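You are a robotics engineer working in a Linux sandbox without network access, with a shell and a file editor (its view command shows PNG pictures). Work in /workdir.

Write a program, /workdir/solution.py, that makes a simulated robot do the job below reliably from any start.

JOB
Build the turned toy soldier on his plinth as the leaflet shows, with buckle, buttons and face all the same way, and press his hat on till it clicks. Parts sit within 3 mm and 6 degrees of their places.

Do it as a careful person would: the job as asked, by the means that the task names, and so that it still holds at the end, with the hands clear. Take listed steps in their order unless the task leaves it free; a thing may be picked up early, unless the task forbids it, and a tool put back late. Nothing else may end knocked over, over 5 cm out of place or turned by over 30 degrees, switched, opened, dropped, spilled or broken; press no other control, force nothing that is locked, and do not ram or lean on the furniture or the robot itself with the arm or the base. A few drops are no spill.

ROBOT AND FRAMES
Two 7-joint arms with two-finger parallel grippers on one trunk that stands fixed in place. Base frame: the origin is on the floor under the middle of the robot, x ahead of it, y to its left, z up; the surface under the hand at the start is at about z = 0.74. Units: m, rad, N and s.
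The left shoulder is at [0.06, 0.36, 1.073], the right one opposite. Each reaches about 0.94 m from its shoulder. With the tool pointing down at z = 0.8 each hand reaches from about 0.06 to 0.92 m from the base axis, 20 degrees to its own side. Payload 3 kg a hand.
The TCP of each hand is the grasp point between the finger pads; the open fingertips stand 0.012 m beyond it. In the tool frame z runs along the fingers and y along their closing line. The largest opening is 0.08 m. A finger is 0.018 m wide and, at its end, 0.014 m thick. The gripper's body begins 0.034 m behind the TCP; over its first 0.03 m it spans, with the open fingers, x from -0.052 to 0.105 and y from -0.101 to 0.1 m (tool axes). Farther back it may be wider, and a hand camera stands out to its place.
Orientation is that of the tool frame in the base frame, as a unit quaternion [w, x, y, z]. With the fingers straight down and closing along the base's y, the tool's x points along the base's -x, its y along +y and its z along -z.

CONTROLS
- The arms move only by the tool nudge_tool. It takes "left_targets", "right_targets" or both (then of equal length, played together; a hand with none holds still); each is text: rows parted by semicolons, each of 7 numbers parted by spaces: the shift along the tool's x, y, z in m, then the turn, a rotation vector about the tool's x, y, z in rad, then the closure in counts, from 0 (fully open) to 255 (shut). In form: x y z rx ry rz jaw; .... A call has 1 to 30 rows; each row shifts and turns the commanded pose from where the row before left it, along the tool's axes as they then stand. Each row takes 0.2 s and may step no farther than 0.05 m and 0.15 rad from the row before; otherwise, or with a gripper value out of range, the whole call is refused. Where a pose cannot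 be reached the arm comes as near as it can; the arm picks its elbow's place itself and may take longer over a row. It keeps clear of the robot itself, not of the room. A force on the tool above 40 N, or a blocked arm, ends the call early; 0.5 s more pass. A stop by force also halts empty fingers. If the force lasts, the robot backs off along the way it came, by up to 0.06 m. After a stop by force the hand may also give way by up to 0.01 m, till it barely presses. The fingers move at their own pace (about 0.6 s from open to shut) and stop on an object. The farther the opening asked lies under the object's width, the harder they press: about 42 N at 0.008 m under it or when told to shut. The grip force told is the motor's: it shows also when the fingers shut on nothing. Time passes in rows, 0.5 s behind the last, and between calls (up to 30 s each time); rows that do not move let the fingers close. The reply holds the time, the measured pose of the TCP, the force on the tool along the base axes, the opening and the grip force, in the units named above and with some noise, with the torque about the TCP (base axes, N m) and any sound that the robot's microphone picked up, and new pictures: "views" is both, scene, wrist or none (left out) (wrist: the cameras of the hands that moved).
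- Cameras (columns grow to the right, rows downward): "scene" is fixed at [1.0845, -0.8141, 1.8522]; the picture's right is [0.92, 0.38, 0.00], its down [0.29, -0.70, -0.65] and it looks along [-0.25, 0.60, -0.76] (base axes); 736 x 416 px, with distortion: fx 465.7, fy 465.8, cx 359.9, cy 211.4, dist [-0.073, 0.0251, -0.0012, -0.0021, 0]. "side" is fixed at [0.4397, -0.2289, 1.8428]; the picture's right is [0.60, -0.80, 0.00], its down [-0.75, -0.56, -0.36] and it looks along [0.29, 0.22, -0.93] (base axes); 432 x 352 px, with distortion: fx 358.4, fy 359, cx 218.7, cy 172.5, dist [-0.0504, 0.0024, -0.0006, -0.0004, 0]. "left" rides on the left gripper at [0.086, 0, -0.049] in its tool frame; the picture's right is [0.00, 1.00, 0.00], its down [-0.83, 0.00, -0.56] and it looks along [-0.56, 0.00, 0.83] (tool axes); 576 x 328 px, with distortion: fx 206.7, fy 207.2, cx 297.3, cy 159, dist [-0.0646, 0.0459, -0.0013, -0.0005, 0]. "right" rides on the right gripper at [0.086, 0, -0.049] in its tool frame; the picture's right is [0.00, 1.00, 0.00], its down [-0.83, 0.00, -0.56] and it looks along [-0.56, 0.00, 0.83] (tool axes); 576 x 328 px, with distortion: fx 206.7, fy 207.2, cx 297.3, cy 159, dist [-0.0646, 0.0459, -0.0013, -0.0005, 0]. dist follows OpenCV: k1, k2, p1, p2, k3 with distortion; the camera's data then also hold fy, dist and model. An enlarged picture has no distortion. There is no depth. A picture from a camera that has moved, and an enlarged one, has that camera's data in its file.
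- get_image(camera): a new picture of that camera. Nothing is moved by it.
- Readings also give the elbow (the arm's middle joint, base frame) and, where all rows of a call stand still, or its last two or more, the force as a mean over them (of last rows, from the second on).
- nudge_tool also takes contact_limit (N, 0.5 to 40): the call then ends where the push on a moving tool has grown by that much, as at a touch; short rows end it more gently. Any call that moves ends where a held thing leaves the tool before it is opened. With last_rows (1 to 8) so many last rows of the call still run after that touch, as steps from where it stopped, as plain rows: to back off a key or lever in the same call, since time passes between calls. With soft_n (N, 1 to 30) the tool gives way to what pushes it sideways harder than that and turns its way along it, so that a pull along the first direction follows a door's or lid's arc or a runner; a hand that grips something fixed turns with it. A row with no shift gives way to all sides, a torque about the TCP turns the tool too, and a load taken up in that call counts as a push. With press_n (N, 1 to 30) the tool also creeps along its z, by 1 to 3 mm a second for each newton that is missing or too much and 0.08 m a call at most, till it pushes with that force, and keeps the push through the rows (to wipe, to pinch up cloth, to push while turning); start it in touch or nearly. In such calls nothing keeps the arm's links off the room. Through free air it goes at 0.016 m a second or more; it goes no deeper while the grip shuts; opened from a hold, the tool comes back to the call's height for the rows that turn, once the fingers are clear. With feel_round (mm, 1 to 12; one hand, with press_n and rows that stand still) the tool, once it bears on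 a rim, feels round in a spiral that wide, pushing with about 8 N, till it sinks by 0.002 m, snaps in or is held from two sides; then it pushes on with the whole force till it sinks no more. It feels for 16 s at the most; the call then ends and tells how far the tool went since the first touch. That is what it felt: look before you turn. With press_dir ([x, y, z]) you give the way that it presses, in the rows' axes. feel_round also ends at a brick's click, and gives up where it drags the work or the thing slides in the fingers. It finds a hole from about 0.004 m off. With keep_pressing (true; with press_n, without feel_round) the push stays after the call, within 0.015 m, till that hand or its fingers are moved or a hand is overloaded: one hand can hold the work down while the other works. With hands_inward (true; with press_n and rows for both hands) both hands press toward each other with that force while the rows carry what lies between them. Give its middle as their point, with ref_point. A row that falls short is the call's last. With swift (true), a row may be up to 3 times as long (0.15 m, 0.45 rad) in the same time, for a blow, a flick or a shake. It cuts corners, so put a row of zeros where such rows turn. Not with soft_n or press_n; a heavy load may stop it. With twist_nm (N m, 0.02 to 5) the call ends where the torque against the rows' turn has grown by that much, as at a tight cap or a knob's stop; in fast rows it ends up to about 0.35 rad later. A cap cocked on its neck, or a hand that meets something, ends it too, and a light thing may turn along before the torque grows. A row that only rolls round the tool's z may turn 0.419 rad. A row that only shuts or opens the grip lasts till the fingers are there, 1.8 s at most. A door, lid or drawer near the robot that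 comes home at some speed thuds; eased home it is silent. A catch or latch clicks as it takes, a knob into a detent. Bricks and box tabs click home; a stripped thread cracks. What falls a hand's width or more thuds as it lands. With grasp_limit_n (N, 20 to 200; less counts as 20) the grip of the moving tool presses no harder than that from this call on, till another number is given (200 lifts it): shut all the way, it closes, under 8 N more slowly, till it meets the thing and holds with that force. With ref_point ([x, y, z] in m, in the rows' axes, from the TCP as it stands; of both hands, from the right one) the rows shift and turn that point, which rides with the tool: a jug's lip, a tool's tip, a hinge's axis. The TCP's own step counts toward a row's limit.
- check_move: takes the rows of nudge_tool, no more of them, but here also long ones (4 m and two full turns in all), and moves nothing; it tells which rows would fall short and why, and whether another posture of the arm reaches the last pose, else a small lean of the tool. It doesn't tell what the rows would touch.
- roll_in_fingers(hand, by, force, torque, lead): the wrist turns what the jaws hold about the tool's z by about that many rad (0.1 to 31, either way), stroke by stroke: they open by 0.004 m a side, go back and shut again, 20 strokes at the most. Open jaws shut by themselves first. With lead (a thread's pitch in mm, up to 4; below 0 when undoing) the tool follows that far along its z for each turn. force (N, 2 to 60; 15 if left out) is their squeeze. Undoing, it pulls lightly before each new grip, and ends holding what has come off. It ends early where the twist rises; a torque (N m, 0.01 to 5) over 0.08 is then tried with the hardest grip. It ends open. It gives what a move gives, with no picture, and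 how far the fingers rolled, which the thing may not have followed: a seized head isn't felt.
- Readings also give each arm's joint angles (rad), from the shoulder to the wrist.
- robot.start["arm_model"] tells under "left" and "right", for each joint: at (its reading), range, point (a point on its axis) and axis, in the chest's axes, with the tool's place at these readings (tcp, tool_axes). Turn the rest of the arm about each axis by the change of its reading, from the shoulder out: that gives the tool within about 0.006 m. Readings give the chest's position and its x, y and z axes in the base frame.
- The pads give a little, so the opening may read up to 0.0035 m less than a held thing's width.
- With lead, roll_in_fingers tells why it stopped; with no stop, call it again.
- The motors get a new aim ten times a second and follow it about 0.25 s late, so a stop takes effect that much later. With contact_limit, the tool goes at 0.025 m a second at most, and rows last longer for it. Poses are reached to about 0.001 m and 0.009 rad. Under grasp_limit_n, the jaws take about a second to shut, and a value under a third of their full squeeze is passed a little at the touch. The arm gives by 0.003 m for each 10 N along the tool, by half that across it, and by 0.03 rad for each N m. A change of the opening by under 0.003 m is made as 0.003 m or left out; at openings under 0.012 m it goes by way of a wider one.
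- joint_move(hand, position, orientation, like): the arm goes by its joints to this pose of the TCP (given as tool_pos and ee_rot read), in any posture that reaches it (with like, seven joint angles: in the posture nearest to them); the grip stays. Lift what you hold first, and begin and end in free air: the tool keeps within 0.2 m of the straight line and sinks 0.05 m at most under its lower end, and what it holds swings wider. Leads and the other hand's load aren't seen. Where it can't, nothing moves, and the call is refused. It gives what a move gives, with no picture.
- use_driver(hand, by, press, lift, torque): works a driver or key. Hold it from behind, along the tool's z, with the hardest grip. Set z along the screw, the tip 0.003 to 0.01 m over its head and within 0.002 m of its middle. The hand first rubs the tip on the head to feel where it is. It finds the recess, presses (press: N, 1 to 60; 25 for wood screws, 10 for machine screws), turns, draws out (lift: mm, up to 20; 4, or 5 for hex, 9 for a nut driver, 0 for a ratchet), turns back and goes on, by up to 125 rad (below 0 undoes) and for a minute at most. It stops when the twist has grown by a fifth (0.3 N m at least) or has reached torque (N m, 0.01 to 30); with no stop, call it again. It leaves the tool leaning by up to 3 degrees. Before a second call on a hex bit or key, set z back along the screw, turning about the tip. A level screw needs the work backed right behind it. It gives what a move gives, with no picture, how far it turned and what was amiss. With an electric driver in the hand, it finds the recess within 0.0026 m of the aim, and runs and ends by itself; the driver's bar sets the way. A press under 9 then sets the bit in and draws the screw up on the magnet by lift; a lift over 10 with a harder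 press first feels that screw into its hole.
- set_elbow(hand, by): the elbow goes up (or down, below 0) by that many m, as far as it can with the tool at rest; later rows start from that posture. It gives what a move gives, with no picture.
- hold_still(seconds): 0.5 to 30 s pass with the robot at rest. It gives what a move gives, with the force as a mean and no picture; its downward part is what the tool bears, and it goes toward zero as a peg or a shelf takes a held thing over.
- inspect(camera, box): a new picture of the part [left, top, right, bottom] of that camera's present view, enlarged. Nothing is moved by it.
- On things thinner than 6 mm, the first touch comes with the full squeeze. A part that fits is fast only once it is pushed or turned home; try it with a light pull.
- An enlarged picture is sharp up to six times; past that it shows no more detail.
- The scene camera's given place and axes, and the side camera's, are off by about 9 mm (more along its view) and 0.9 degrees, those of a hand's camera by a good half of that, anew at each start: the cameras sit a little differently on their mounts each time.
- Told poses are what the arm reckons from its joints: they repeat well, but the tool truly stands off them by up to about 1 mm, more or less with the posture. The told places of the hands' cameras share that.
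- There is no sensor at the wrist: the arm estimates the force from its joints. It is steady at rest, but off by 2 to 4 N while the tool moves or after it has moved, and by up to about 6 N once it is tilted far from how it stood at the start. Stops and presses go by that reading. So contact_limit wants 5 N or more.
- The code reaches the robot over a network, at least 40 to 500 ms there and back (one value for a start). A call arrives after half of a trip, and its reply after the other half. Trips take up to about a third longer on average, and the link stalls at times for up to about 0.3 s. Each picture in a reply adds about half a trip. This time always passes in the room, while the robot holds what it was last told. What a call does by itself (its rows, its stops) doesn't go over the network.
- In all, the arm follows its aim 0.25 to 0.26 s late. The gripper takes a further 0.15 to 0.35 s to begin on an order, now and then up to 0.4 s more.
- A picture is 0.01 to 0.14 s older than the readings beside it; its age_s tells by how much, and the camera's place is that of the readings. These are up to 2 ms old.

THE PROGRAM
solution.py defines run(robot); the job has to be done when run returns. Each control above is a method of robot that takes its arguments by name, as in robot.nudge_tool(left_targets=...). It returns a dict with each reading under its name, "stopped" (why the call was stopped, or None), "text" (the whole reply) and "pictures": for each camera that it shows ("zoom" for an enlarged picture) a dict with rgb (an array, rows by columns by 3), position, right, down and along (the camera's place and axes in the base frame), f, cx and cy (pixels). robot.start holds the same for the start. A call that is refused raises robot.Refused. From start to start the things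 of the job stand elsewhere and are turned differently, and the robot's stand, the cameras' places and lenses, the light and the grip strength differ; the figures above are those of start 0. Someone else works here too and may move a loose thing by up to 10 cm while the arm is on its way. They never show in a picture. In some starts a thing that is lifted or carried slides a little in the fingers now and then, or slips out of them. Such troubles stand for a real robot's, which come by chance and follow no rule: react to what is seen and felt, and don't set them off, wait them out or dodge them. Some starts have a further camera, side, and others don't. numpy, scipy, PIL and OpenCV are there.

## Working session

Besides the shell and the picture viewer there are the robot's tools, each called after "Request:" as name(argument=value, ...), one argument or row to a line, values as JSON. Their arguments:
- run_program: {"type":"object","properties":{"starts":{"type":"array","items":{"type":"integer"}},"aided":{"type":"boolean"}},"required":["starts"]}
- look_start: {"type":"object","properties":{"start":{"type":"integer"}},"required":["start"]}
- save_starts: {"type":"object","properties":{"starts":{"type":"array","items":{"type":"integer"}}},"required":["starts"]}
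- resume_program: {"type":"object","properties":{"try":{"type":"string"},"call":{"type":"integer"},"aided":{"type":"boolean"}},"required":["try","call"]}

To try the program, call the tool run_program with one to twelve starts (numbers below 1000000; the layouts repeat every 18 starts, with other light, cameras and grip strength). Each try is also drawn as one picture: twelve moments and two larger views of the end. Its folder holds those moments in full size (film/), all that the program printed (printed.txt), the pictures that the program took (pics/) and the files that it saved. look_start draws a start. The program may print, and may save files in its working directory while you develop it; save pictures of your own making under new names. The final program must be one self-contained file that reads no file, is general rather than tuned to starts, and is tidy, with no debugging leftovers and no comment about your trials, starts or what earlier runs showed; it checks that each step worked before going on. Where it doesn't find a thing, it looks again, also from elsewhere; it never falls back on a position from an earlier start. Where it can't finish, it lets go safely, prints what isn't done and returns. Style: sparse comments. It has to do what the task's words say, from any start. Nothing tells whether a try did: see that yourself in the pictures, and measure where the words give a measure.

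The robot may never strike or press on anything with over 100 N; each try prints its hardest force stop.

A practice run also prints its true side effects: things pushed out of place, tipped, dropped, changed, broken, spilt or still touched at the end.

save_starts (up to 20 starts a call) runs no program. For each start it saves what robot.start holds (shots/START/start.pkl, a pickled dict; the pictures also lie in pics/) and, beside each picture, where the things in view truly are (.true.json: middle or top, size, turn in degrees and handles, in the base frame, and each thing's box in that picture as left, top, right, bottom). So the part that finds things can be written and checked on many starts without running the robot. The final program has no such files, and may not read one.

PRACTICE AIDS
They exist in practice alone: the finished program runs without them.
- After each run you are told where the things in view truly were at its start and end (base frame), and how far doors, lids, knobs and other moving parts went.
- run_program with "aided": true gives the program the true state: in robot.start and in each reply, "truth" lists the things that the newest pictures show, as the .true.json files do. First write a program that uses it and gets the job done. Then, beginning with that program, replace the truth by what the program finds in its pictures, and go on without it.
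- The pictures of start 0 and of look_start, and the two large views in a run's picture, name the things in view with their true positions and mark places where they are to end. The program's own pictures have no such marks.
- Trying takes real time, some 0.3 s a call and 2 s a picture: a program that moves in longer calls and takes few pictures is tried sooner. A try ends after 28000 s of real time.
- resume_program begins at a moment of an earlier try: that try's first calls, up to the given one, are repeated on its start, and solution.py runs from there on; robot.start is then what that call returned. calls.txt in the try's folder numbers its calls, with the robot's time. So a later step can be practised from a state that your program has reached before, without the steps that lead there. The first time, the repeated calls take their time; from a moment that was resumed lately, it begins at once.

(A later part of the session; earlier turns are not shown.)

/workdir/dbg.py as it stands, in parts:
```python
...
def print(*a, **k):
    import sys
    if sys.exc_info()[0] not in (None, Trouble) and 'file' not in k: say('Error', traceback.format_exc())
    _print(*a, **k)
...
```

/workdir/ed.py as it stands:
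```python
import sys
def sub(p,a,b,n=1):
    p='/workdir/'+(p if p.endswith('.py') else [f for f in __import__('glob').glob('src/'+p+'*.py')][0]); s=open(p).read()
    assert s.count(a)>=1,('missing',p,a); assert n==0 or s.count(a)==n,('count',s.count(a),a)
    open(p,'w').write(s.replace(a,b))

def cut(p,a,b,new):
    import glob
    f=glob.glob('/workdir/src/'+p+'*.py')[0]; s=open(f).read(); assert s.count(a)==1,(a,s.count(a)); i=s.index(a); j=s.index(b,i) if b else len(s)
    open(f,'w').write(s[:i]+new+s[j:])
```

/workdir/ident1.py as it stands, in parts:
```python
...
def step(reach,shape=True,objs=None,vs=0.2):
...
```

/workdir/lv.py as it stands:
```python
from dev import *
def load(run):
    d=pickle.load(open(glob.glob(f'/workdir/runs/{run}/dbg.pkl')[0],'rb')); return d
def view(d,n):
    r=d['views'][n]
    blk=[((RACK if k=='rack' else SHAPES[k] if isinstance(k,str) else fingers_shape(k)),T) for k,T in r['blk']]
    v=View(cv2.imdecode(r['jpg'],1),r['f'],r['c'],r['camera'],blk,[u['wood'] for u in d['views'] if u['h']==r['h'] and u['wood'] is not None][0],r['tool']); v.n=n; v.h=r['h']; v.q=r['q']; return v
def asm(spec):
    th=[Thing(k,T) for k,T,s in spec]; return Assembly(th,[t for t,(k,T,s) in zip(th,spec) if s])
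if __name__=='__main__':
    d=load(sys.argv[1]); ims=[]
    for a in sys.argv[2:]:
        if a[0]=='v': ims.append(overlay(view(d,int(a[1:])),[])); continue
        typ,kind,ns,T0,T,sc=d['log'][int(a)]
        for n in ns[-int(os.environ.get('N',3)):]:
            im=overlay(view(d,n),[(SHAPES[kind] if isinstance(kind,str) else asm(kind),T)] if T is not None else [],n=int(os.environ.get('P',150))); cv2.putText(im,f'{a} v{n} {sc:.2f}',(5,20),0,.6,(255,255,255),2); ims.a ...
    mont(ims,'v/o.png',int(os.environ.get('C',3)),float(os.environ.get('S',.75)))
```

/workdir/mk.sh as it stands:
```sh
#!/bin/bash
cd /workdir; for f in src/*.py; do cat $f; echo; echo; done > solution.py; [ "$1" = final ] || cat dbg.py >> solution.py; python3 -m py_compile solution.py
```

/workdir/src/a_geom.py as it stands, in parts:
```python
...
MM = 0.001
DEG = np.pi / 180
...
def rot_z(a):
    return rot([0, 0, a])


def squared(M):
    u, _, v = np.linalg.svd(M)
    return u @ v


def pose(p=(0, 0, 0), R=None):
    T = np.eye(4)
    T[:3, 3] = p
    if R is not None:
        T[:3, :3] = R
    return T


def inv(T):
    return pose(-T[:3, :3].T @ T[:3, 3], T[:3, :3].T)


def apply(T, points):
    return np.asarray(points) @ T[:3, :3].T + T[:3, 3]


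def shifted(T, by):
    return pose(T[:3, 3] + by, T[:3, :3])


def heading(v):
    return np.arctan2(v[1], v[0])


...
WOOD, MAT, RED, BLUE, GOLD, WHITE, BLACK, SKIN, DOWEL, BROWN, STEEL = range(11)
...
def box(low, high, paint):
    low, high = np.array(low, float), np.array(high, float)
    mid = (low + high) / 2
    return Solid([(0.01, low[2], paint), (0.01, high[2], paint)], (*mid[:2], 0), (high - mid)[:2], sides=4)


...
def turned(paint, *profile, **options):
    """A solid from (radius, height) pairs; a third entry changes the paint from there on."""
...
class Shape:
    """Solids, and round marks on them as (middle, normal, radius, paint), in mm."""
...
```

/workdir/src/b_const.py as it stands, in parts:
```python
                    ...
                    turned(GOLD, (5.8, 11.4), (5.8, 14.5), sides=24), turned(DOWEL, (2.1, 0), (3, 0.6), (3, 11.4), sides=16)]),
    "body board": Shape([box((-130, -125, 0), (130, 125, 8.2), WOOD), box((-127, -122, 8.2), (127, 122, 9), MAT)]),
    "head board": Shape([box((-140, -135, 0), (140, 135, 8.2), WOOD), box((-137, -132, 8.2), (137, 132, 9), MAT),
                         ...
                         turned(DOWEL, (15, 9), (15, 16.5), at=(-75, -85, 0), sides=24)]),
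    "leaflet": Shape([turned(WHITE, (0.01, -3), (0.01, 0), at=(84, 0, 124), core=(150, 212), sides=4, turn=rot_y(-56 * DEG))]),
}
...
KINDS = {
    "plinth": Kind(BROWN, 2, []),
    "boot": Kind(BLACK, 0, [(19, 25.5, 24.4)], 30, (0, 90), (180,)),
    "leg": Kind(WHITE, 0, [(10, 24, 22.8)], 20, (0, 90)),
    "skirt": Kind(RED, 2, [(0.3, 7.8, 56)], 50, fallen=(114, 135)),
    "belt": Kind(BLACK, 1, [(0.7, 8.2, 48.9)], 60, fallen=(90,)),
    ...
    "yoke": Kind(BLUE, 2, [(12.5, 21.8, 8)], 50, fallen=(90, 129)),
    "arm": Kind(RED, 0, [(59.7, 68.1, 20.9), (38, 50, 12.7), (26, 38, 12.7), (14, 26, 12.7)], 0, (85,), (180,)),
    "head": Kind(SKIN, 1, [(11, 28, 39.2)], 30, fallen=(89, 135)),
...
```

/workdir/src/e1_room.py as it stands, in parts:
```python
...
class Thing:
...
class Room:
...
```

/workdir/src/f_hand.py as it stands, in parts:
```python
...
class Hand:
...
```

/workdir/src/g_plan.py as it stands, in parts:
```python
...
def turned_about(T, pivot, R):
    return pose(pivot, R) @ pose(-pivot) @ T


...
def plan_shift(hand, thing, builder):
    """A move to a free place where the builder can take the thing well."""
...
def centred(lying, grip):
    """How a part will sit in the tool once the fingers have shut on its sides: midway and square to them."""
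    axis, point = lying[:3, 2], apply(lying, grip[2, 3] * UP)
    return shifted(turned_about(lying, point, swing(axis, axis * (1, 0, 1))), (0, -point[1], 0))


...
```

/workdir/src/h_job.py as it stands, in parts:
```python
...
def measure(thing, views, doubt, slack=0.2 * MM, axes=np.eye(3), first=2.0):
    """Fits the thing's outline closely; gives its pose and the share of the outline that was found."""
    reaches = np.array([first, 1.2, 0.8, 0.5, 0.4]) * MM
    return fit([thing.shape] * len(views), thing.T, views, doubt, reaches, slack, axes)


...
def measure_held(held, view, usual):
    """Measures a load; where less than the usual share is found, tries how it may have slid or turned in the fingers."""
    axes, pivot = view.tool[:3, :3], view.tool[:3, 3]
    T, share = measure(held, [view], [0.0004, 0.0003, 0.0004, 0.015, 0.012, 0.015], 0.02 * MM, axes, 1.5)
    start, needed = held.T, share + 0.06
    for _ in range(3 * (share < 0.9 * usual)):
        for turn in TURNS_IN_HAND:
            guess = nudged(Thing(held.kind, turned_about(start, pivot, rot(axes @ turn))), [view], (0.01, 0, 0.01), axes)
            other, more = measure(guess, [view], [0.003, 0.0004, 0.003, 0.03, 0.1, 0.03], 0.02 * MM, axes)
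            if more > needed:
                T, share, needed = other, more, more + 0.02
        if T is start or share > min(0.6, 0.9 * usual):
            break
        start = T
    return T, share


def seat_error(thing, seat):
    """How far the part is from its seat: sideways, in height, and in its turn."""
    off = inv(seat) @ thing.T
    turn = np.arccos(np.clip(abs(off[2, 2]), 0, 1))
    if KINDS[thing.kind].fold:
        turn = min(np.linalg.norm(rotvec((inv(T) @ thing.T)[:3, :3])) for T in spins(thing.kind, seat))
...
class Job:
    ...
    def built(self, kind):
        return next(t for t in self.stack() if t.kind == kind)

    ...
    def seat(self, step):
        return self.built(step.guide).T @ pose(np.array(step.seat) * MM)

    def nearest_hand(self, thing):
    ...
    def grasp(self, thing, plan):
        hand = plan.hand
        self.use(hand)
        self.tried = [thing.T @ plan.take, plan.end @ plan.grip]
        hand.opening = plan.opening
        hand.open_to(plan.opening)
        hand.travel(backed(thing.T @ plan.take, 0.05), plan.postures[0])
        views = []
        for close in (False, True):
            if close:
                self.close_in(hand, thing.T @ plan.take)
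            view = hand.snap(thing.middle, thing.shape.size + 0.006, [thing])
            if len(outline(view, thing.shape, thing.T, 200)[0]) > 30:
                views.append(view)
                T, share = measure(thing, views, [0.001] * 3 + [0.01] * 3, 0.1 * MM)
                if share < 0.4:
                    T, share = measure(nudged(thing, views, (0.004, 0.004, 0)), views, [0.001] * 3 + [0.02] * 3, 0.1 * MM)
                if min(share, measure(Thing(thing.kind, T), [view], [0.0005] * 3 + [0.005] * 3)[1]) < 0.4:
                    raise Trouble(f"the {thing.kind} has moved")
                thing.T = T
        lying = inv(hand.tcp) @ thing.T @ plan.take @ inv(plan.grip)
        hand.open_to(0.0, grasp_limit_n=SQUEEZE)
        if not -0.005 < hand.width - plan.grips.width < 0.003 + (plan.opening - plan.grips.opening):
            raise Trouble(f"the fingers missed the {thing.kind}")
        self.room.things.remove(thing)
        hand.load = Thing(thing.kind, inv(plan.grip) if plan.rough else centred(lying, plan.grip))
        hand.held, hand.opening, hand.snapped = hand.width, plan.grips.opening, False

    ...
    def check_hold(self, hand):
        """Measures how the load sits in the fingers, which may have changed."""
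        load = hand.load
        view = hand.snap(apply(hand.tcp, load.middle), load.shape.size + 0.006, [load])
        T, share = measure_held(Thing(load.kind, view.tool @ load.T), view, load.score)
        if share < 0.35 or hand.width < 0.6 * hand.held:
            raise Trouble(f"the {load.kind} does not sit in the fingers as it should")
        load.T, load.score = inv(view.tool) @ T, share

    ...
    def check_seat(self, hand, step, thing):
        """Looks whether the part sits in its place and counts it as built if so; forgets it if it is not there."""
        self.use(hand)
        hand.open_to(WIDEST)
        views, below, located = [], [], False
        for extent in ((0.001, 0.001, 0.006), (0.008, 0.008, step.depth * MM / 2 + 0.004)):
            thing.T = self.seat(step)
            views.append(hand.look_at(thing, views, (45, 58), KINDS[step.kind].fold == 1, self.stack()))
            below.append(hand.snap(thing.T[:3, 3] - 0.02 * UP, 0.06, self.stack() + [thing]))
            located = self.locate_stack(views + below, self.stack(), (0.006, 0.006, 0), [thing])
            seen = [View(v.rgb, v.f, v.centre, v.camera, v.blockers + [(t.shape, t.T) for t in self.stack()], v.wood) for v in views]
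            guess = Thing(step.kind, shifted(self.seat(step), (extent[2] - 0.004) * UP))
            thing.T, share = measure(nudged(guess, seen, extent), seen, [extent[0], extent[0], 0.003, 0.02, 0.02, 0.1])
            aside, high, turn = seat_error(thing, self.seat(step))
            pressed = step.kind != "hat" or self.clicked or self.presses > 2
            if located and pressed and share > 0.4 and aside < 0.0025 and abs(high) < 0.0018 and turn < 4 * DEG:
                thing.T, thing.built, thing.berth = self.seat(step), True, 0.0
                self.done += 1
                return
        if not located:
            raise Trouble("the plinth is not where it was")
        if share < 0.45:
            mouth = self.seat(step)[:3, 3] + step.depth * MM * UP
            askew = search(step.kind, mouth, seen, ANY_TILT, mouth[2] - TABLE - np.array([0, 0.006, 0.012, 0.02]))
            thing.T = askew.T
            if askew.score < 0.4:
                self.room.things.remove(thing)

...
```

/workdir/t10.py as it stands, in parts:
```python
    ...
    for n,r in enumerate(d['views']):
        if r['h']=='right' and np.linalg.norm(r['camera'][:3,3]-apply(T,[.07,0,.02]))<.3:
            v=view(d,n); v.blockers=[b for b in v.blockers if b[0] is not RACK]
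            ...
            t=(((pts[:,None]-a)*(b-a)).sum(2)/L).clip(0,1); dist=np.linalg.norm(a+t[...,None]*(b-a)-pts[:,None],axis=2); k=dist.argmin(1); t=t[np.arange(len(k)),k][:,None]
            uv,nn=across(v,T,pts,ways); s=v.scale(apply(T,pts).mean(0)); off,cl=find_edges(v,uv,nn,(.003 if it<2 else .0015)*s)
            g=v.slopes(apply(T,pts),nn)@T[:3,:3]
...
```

View /workdir/v/o.png

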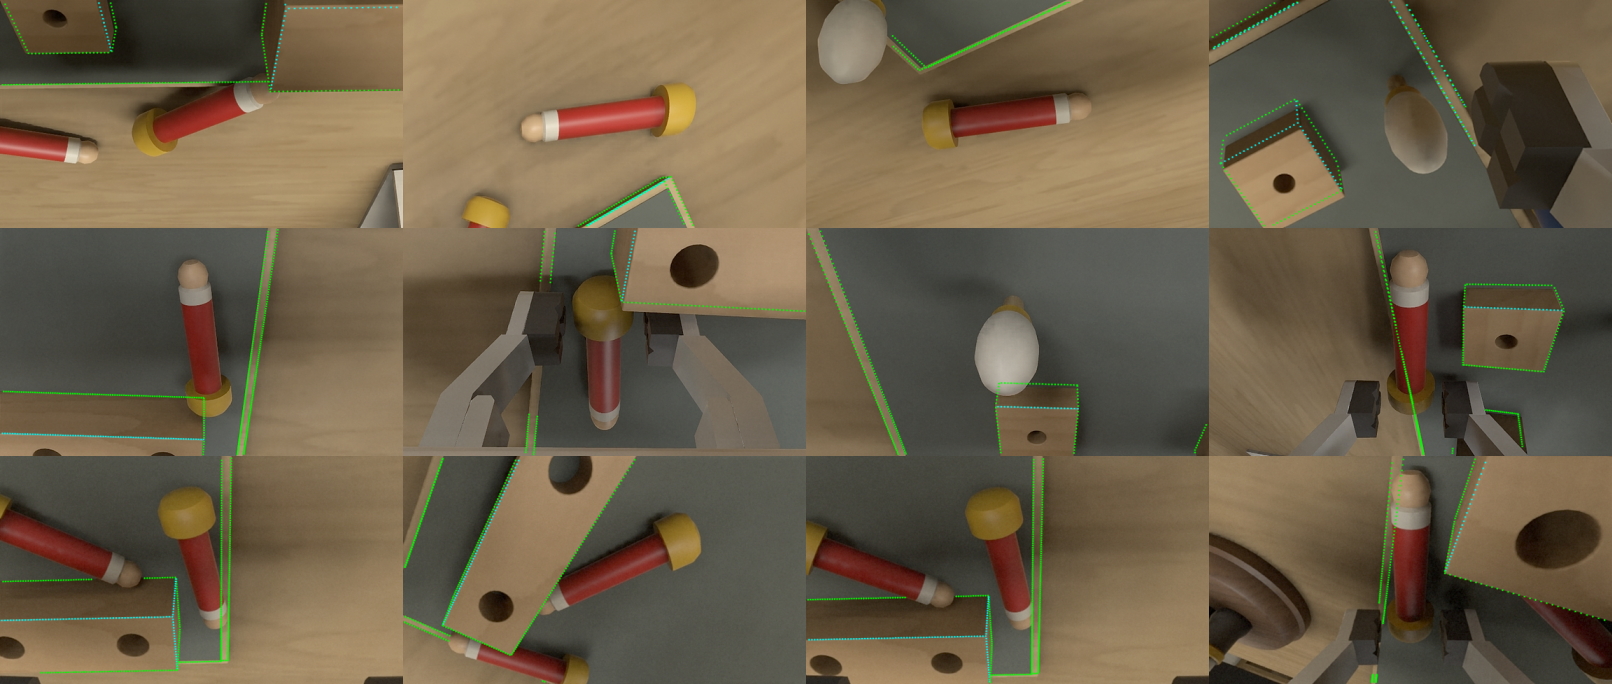

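```bash
cd /workdir && sed -i 's/^p=np.array.*/p=np.array([140,135,8.3,136,131,79,-10,111,110,37,79,-89,107,-61,22,15,16.5,-75,-85.])/; s/apply(T,\[.07,0,.02\]))<.3:/apply(T,[.0,0,.02]))<.5:/; s/vs\[:14\]/vs[:8]+vs[8::4]/; s/(.003 if it<2 else .0015)/(.002 if it<2 else .0012)/' t10.py && timeout 570 python3 t10.py | tail -4
```

```text
0.70 0.77 0.80 0.70 0.73 [139.8, 134.7, 8.5, 136.3, 131.0, 79.2, -9.8, 111.1, 109.9, 37.1, 80.7, -88.9, 108.2, -61.2, 21.5, 14.5, 16.2, -75.1, -84.5]
0.73 0.77 0.85 0.73 0.75 [139.7, 134.6, 8.6, 136.2, 131.0, 79.4, -9.8, 111.3, 109.9, 37.0, 81.2, -88.9, 108.6, -61.2, 21.2, 14.4, 16.0, -75.1, -84.5]
0.75 0.76 0.85 0.74 0.75 [139.7, 134.6, 8.5, 136.2, 131.0, 79.5, -9.9, 111.4, 109.9, 37.0, 81.3, -88.9, 108.7, -61.2, 21.0, 14.3, 16.1, -74.9, -84.7]
0.75 0.76 0.85 0.75 0.76 [139.7, 134.6, 8.5, 136.2, 131.0, 79.6, -9.9, 111.4, 109.9, 36.9, 81.4, -88.9, 108.8, -61.2, 21.0, 14.2, 16.1, -74.8, -84.8]
```

```bash
cd /workdir && python3 - <<'E'
from ed import *
cut('b_', '    "body board": Shape(', '    "leaflet": Shape(', '''    "body board": Shape([box((-129.7, -124.7, 0), (129.7, 124.7, 8.5), WOOD), box((-126, -121, 8.5), (126, 121, 9), MAT)]),
    "head board": Shape([box((-139.7, -134.7, 0), (139.7, 134.7, 8.5), WOOD), box((-136, -131, 8.5), (136, 131, 9), MAT),
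                         box((79, -10, 9), (111, 110, 37), DOWEL), box((81, -89, 9), (109, -61, 21), DOWEL),
                         turned(DOWEL, (14.2, 9), (14.2, 16), at=(-75, -85, 0), sides=24)]),
''')
sub('b_', '''(26, 38, 12.7), (14, 26, 12.7)], 0, (85,), (180,)),''', '''(26, 38, 12.7), (14, 26, 12.7), (4, 8, 11.7)],
                0, (85,), (180,)),''')
sub('h_', '''        start = T
    return T, share
''', '''        start = T
    start, needed = T, share + 0.05
    for spin in (4, -4, 9, -9, 14, -14) * (KINDS[held.kind].fold > 0 and share < 0.85):
        guess = Thing(held.kind, start @ pose(R=rot_z(spin * DEG)))
        other, more = measure(guess, [view], [0.001, 0.0003, 0.001, 0.03, 0.03, 0.06], 0.02 * MM, axes, 1.5)
        if more > needed:
            T, share, needed = other, more, more
    return T, share
''')
sub('h_', "load.T, load.score = inv(view.tool) @ T, share", "load.T, load.score = inv(view.tool) @ T, max(share, load.score % 1)")
sub('h_', '''        return self.built(step.guide).T @ pose(np.array(step.seat) * MM)
''', '''        T = self.built(step.guide).T @ pose(np.array(step.seat) * MM)
        if step.kind == "head":  # the play of the pegs lets the shoulders stand a little askew to the buckle
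            T[:3, :3] = squared(T[:3, :3] + self.built("belt").T[:3, :3])
        return T
''')
sub('h_', '''                thing.T, thing.built, thing.berth = self.seat(step), True, 0.0
''', '''                spin = heading((inv(self.seat(step)) @ thing.T)[:3, 0]) * (KINDS[step.kind].fold > 0)
                thing.T, thing.built, thing.berth = self.seat(step) @ pose(R=rot_z(spin)), True, 0.0
''')
E
grep -n "score" src/h_job.py; cat pt.py
```

```text
12:    score = likeness(thing.shape, thing.T, views, 0.8 * step, shifts, 120 if thing.kind in KINDS else 400)
13:    return Thing(thing.kind, shifted(thing.T, shifts[(score - 5 * np.linalg.norm(shifts, axis=1)).argmax()]), shape=thing.shape)
161:        scores = [likeness(whole.shape, T, near, 1.5 * MM, lattice((0.004,) * 3, 0.002), 500).max() + 0.01 * T[0, 0] for T in turns]
162:        self.shift_stack(turns[np.argmax(scores)])
200:            if found.score < 0.25:
203:            thing.T, thing.score, thing.berth = found.T, found.score, 0.001
208:            if found.score > 0.4:
262:        T, share = measure_held(Thing(load.kind, view.tool @ load.T), view, load.score)
265:        load.T, load.score = inv(view.tool) @ T, max(share, load.score % 1)
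414:            if askew.score < 0.4:
from dev import *
class R0: pass
LAY={s%18:s for s in SURV}
def world(lay):
    rb=R0(); rb.start=pickle.load(open(f'shots/{lay}/start.pkl','rb'))
    room=Room(); tr=truth(lay)
    F=pickle.load(open(f'v/F{LAY[lay]}.pkl','rb'))
    room.wall=WALL[lay]-.01; room.top=np.array([(.53,room.wall),(.53,room.wall-1.33),(1.04,room.wall-1.33),(1.04,room.wall)])
    for k,T,sc in F:
        th=Thing(k,T,sc,berth=.012 if k=='leaflet' else 0 if k in FLAT else .001)
        if k in KINDS:
            t=min([t for t in tr if t['kind']==k],key=lambda t:np.linalg.norm(th.middle-t['centre']))
            if t['tilt']==0: th.T=truepose(t)
            else:
                R=T[:3,:3]
                if t['tilt']<45:
                    b=min([b for b in F if b[0] in FLAT],key=lambda b:np.linalg.norm(b[1][:3,3]-T[:3,3]))
                    l=apply(inv(b[1]),t['centre']); d=np.zeros(3); i=abs(l[:2]).argmax(); d[i]=np.sign(l[i]); d=b[1][:3,:3]@d
                    R=rot(np.cross(UP,d)*t['tilt']*DEG)@rot_z(t['yaw']*DEG)
                else:
                    a=R[:,2].copy(); a[2]=0; a=unit(a)*np.sin(t['tilt']*DEG)+UP*np.cos(t['tilt']*DEG); R=swing(R[:,2],a)@R
                th.T=pose(np.array(t['centre'])-R@[0,0,t['size'][2]/2],R)
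        room.things.append(th)
    return rb,room
WALL={19%18:.64,0:.69,4:.74,10:.54,24%18:.59,25%18:.64,26%18:.69,2:.64,3:.64,5:.64,11:.59,12:.74,13:.64,14:.64}
if __name__=='__main__':
  for lay in map(int,sys.argv[1:]):
    rb,room=world(lay); H={h:Hand(rb,h,room) for h in('left','right')}
    pl=[t for t in room.things if t.kind=='plinth'][0]; pl.built=True; pl.berth=0
    if pl.T[0,1]<0: pl.T=pl.T@pose(R=rot_z(np.pi))
    out=[]; t0=time.time()
    for st in STEPS:
        if os.environ.get('K',st.kind)!=st.kind:
            th=[t for t in room.things if t.kind==st.kind and not t.built][0]; th.T=[t for t in room.things if t.kind==st.guide][0].T@pose(np.array(st.seat)*MM); th.built=True; th.berth=0; continue
        g=[t for t in room.things if t.kind==st.guide][0]; seat=g.T@pose(np.array(st.seat)*MM)
        th=[t for t in room.things if t.kind==st.kind and not t.built][0]
        h=H['left' if th.middle[1]>0 else 'right']
        dz=room.gap(apply(th.T,th.shape.edges[:,:3]),[t for t in room.things if t.kind not in FLAT]).min()
        if abs(dz)<.003: th.T=shifted(th.T,-dz*UP)
        far=lambda h:np.linalg.norm((pl.T[:3,3]-h.chain.shoulder)[:2])
        b=h if far(h)<.78 else min(H.values(),key=far)
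        p=plan_step(h,th,st,seat) or (plan_step(b,th,st,seat) if b is not h else None)
        for n in range(2):
            if p is None or p.cost>3:
                t1=time.time(); p2=plan_shift(h,th,b)
                if p2: out.append(f'[shift {p2.cost:.1f} w{p2.grips.width*1e3:.0f} o{p2.opening*1e3:.0f} {time.time()-t1:.0f}s]'); th.T=shifted(p2.end,-(.001 if p2.end[2,2]>.7 else .003)*UP); p=plan_step(b,th,st,seat)
                else: break
        if p is None: out.append(f'{st.kind} NONE at {th.middle} ax {th.T[:3,2]}')
        else:
            pit=np.arctan2(p.grip[0,2],-p.grip[2,2]) if not KINDS[st.kind].fold else angle_between(p.grip[:3,2],-UP)
            p.cost>1.3 and out.append(f'{st.kind} {p.cost:.1f}/{pit/DEG:.0f}°/{(p.end[2,3]-seat[2,3])*1e3:.0f}')
        th.T=seat; th.built=True; th.berth=0
    print(lay,f'{time.time()-t0:.0f}s',' | '.join(out),flush=True)
```

```bash
cd /workdir && python3 - <<'E'
from ed import *
sub('h_', "max(share, load.score % 1)", "max(share, load.score)")
sub('h_', "view, load.score)", "view, load.score or 1.0)")
sub('h_', "else centred(lying, plan.grip))", "else centred(lying, plan.grip), score=0.0)")
E
./mk.sh; cat > pt2.py <<'E'
from lv import *
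class R0: pass
def world(run,lay):
    d=load(run); rb=R0(); rb.start=pickle.load(open(f'shots/{lay}/start.pkl','rb'))
    room=Room(); room.wall=float([l for l in open(f'runs/{run}/log.txt') if ' wall ' in l][0].split()[2])
    room.top=np.array([(.53,room.wall),(.53,room.wall-1.33),(1.04,room.wall-1.33),(1.04,room.wall)]); room.brink=room.wall-1.43
    room.things=[Thing(k,T,built=b,berth=be) for k,T,b,be in d['things']]
    return room,{h:Hand(rb,h,room) for h in('left','right')}
if __name__=='__main__':
    room,H=world('019_start15',15); h=H['right']
    th=[t for t in room.things if t.kind=='arm' and not t.built][0]; T0=th.T; print(th.middle,th.T[:3,2])
    for dx in (0,.01,-.01):
      for a in (0,45,90,135,180,225):
        th.T=shifted(turned_about(T0,th.middle if dx==0 and a==0 else apply(T0,th.shape.middle),rot_z(a*DEG)),(dx,0,0))
        t=time.time(); p=plan_shift(h,th,h); print(dx,a,th.T[:3,2].round(2),p and (round(p.cost,2),p.grips.width,p.opening,(th.T@p.take)[:3,2].round(2)),f'{time.time()-t:.0f}s',flush=True)
E
timeout 550 python3 pt2.py
```

```text
[ 0.96 -0.39  0.75] [0.7  0.71 0.08]
0 0 [0.7  0.71 0.08] (np.float64(6.42), 0.0117, np.float64(0.033211702221209005), array([ 0.67,  0.19, -0.71])) 7s
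0 45 [-0.    1.    0.08] None 19s
0 90 [-0.71  0.7   0.08] (np.float64(4.61), 0.0209, np.float64(0.03453215440405543), array([ 0.65, -0.31, -0.7 ])) 2s
0 135 [-1.   -0.    0.08] (np.float64(3.71), 0.0209, 0.027899999999999998, array([ 0.58, -0.  , -0.81])) 0s
0 180 [-0.7  -0.71  0.08] (np.float64(5.74), 0.0209, np.float64(0.04383494717429812), array([ 0.58,  0.08, -0.81])) 6s
0 225 [ 0.   -1.    0.08] None 19s
0.01 0 [0.7  0.71 0.08] None 19s
0.01 45 [-0.    1.    0.08] None 19s
0.01 90 [-0.71  0.7   0.08] (np.float64(5.58), 0.0209, np.float64(0.04383494717429812), array([ 0.69, -0.19, -0.7 ])) 4s
0.01 135 [-1.   -0.    0.08] (np.float64(4.22), 0.0209, 0.027899999999999998, array([ 0.58, -0.  , -0.81])) 0s
0.01 180 [-0.7  -0.71  0.08] None 19s
0.01 225 [ 0.   -1.    0.08] None 19s
-0.01 0 [0.7  0.71 0.08] (np.float64(4.86), 0.0117, np.float64(0.025007613544282672), array([ 0.6 ,  0.35, -0.71])) 4s
-0.01 45 [-0.    1.    0.08] None 18s
-0.01 90 [-0.71  0.7   0.08] (np.float64(4.39), 0.0209, 0.027899999999999998, array([ 0.5 , -0.32, -0.8 ])) 0s
-0.01 135 [-1.   -0.    0.08] (np.float64(3.19), 0.0209, 0.027899999999999998, array([ 0.43, -0.  , -0.9 ])) 0s
-0.01 180 [-0.7  -0.71  0.08] (np.float64(4.34), 0.0209, np.float64(0.03453215440405543), array([ 0.62,  0.36, -0.7 ])) 3s
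-0.01 225 [ 0.   -1.    0.08] None 17s
```

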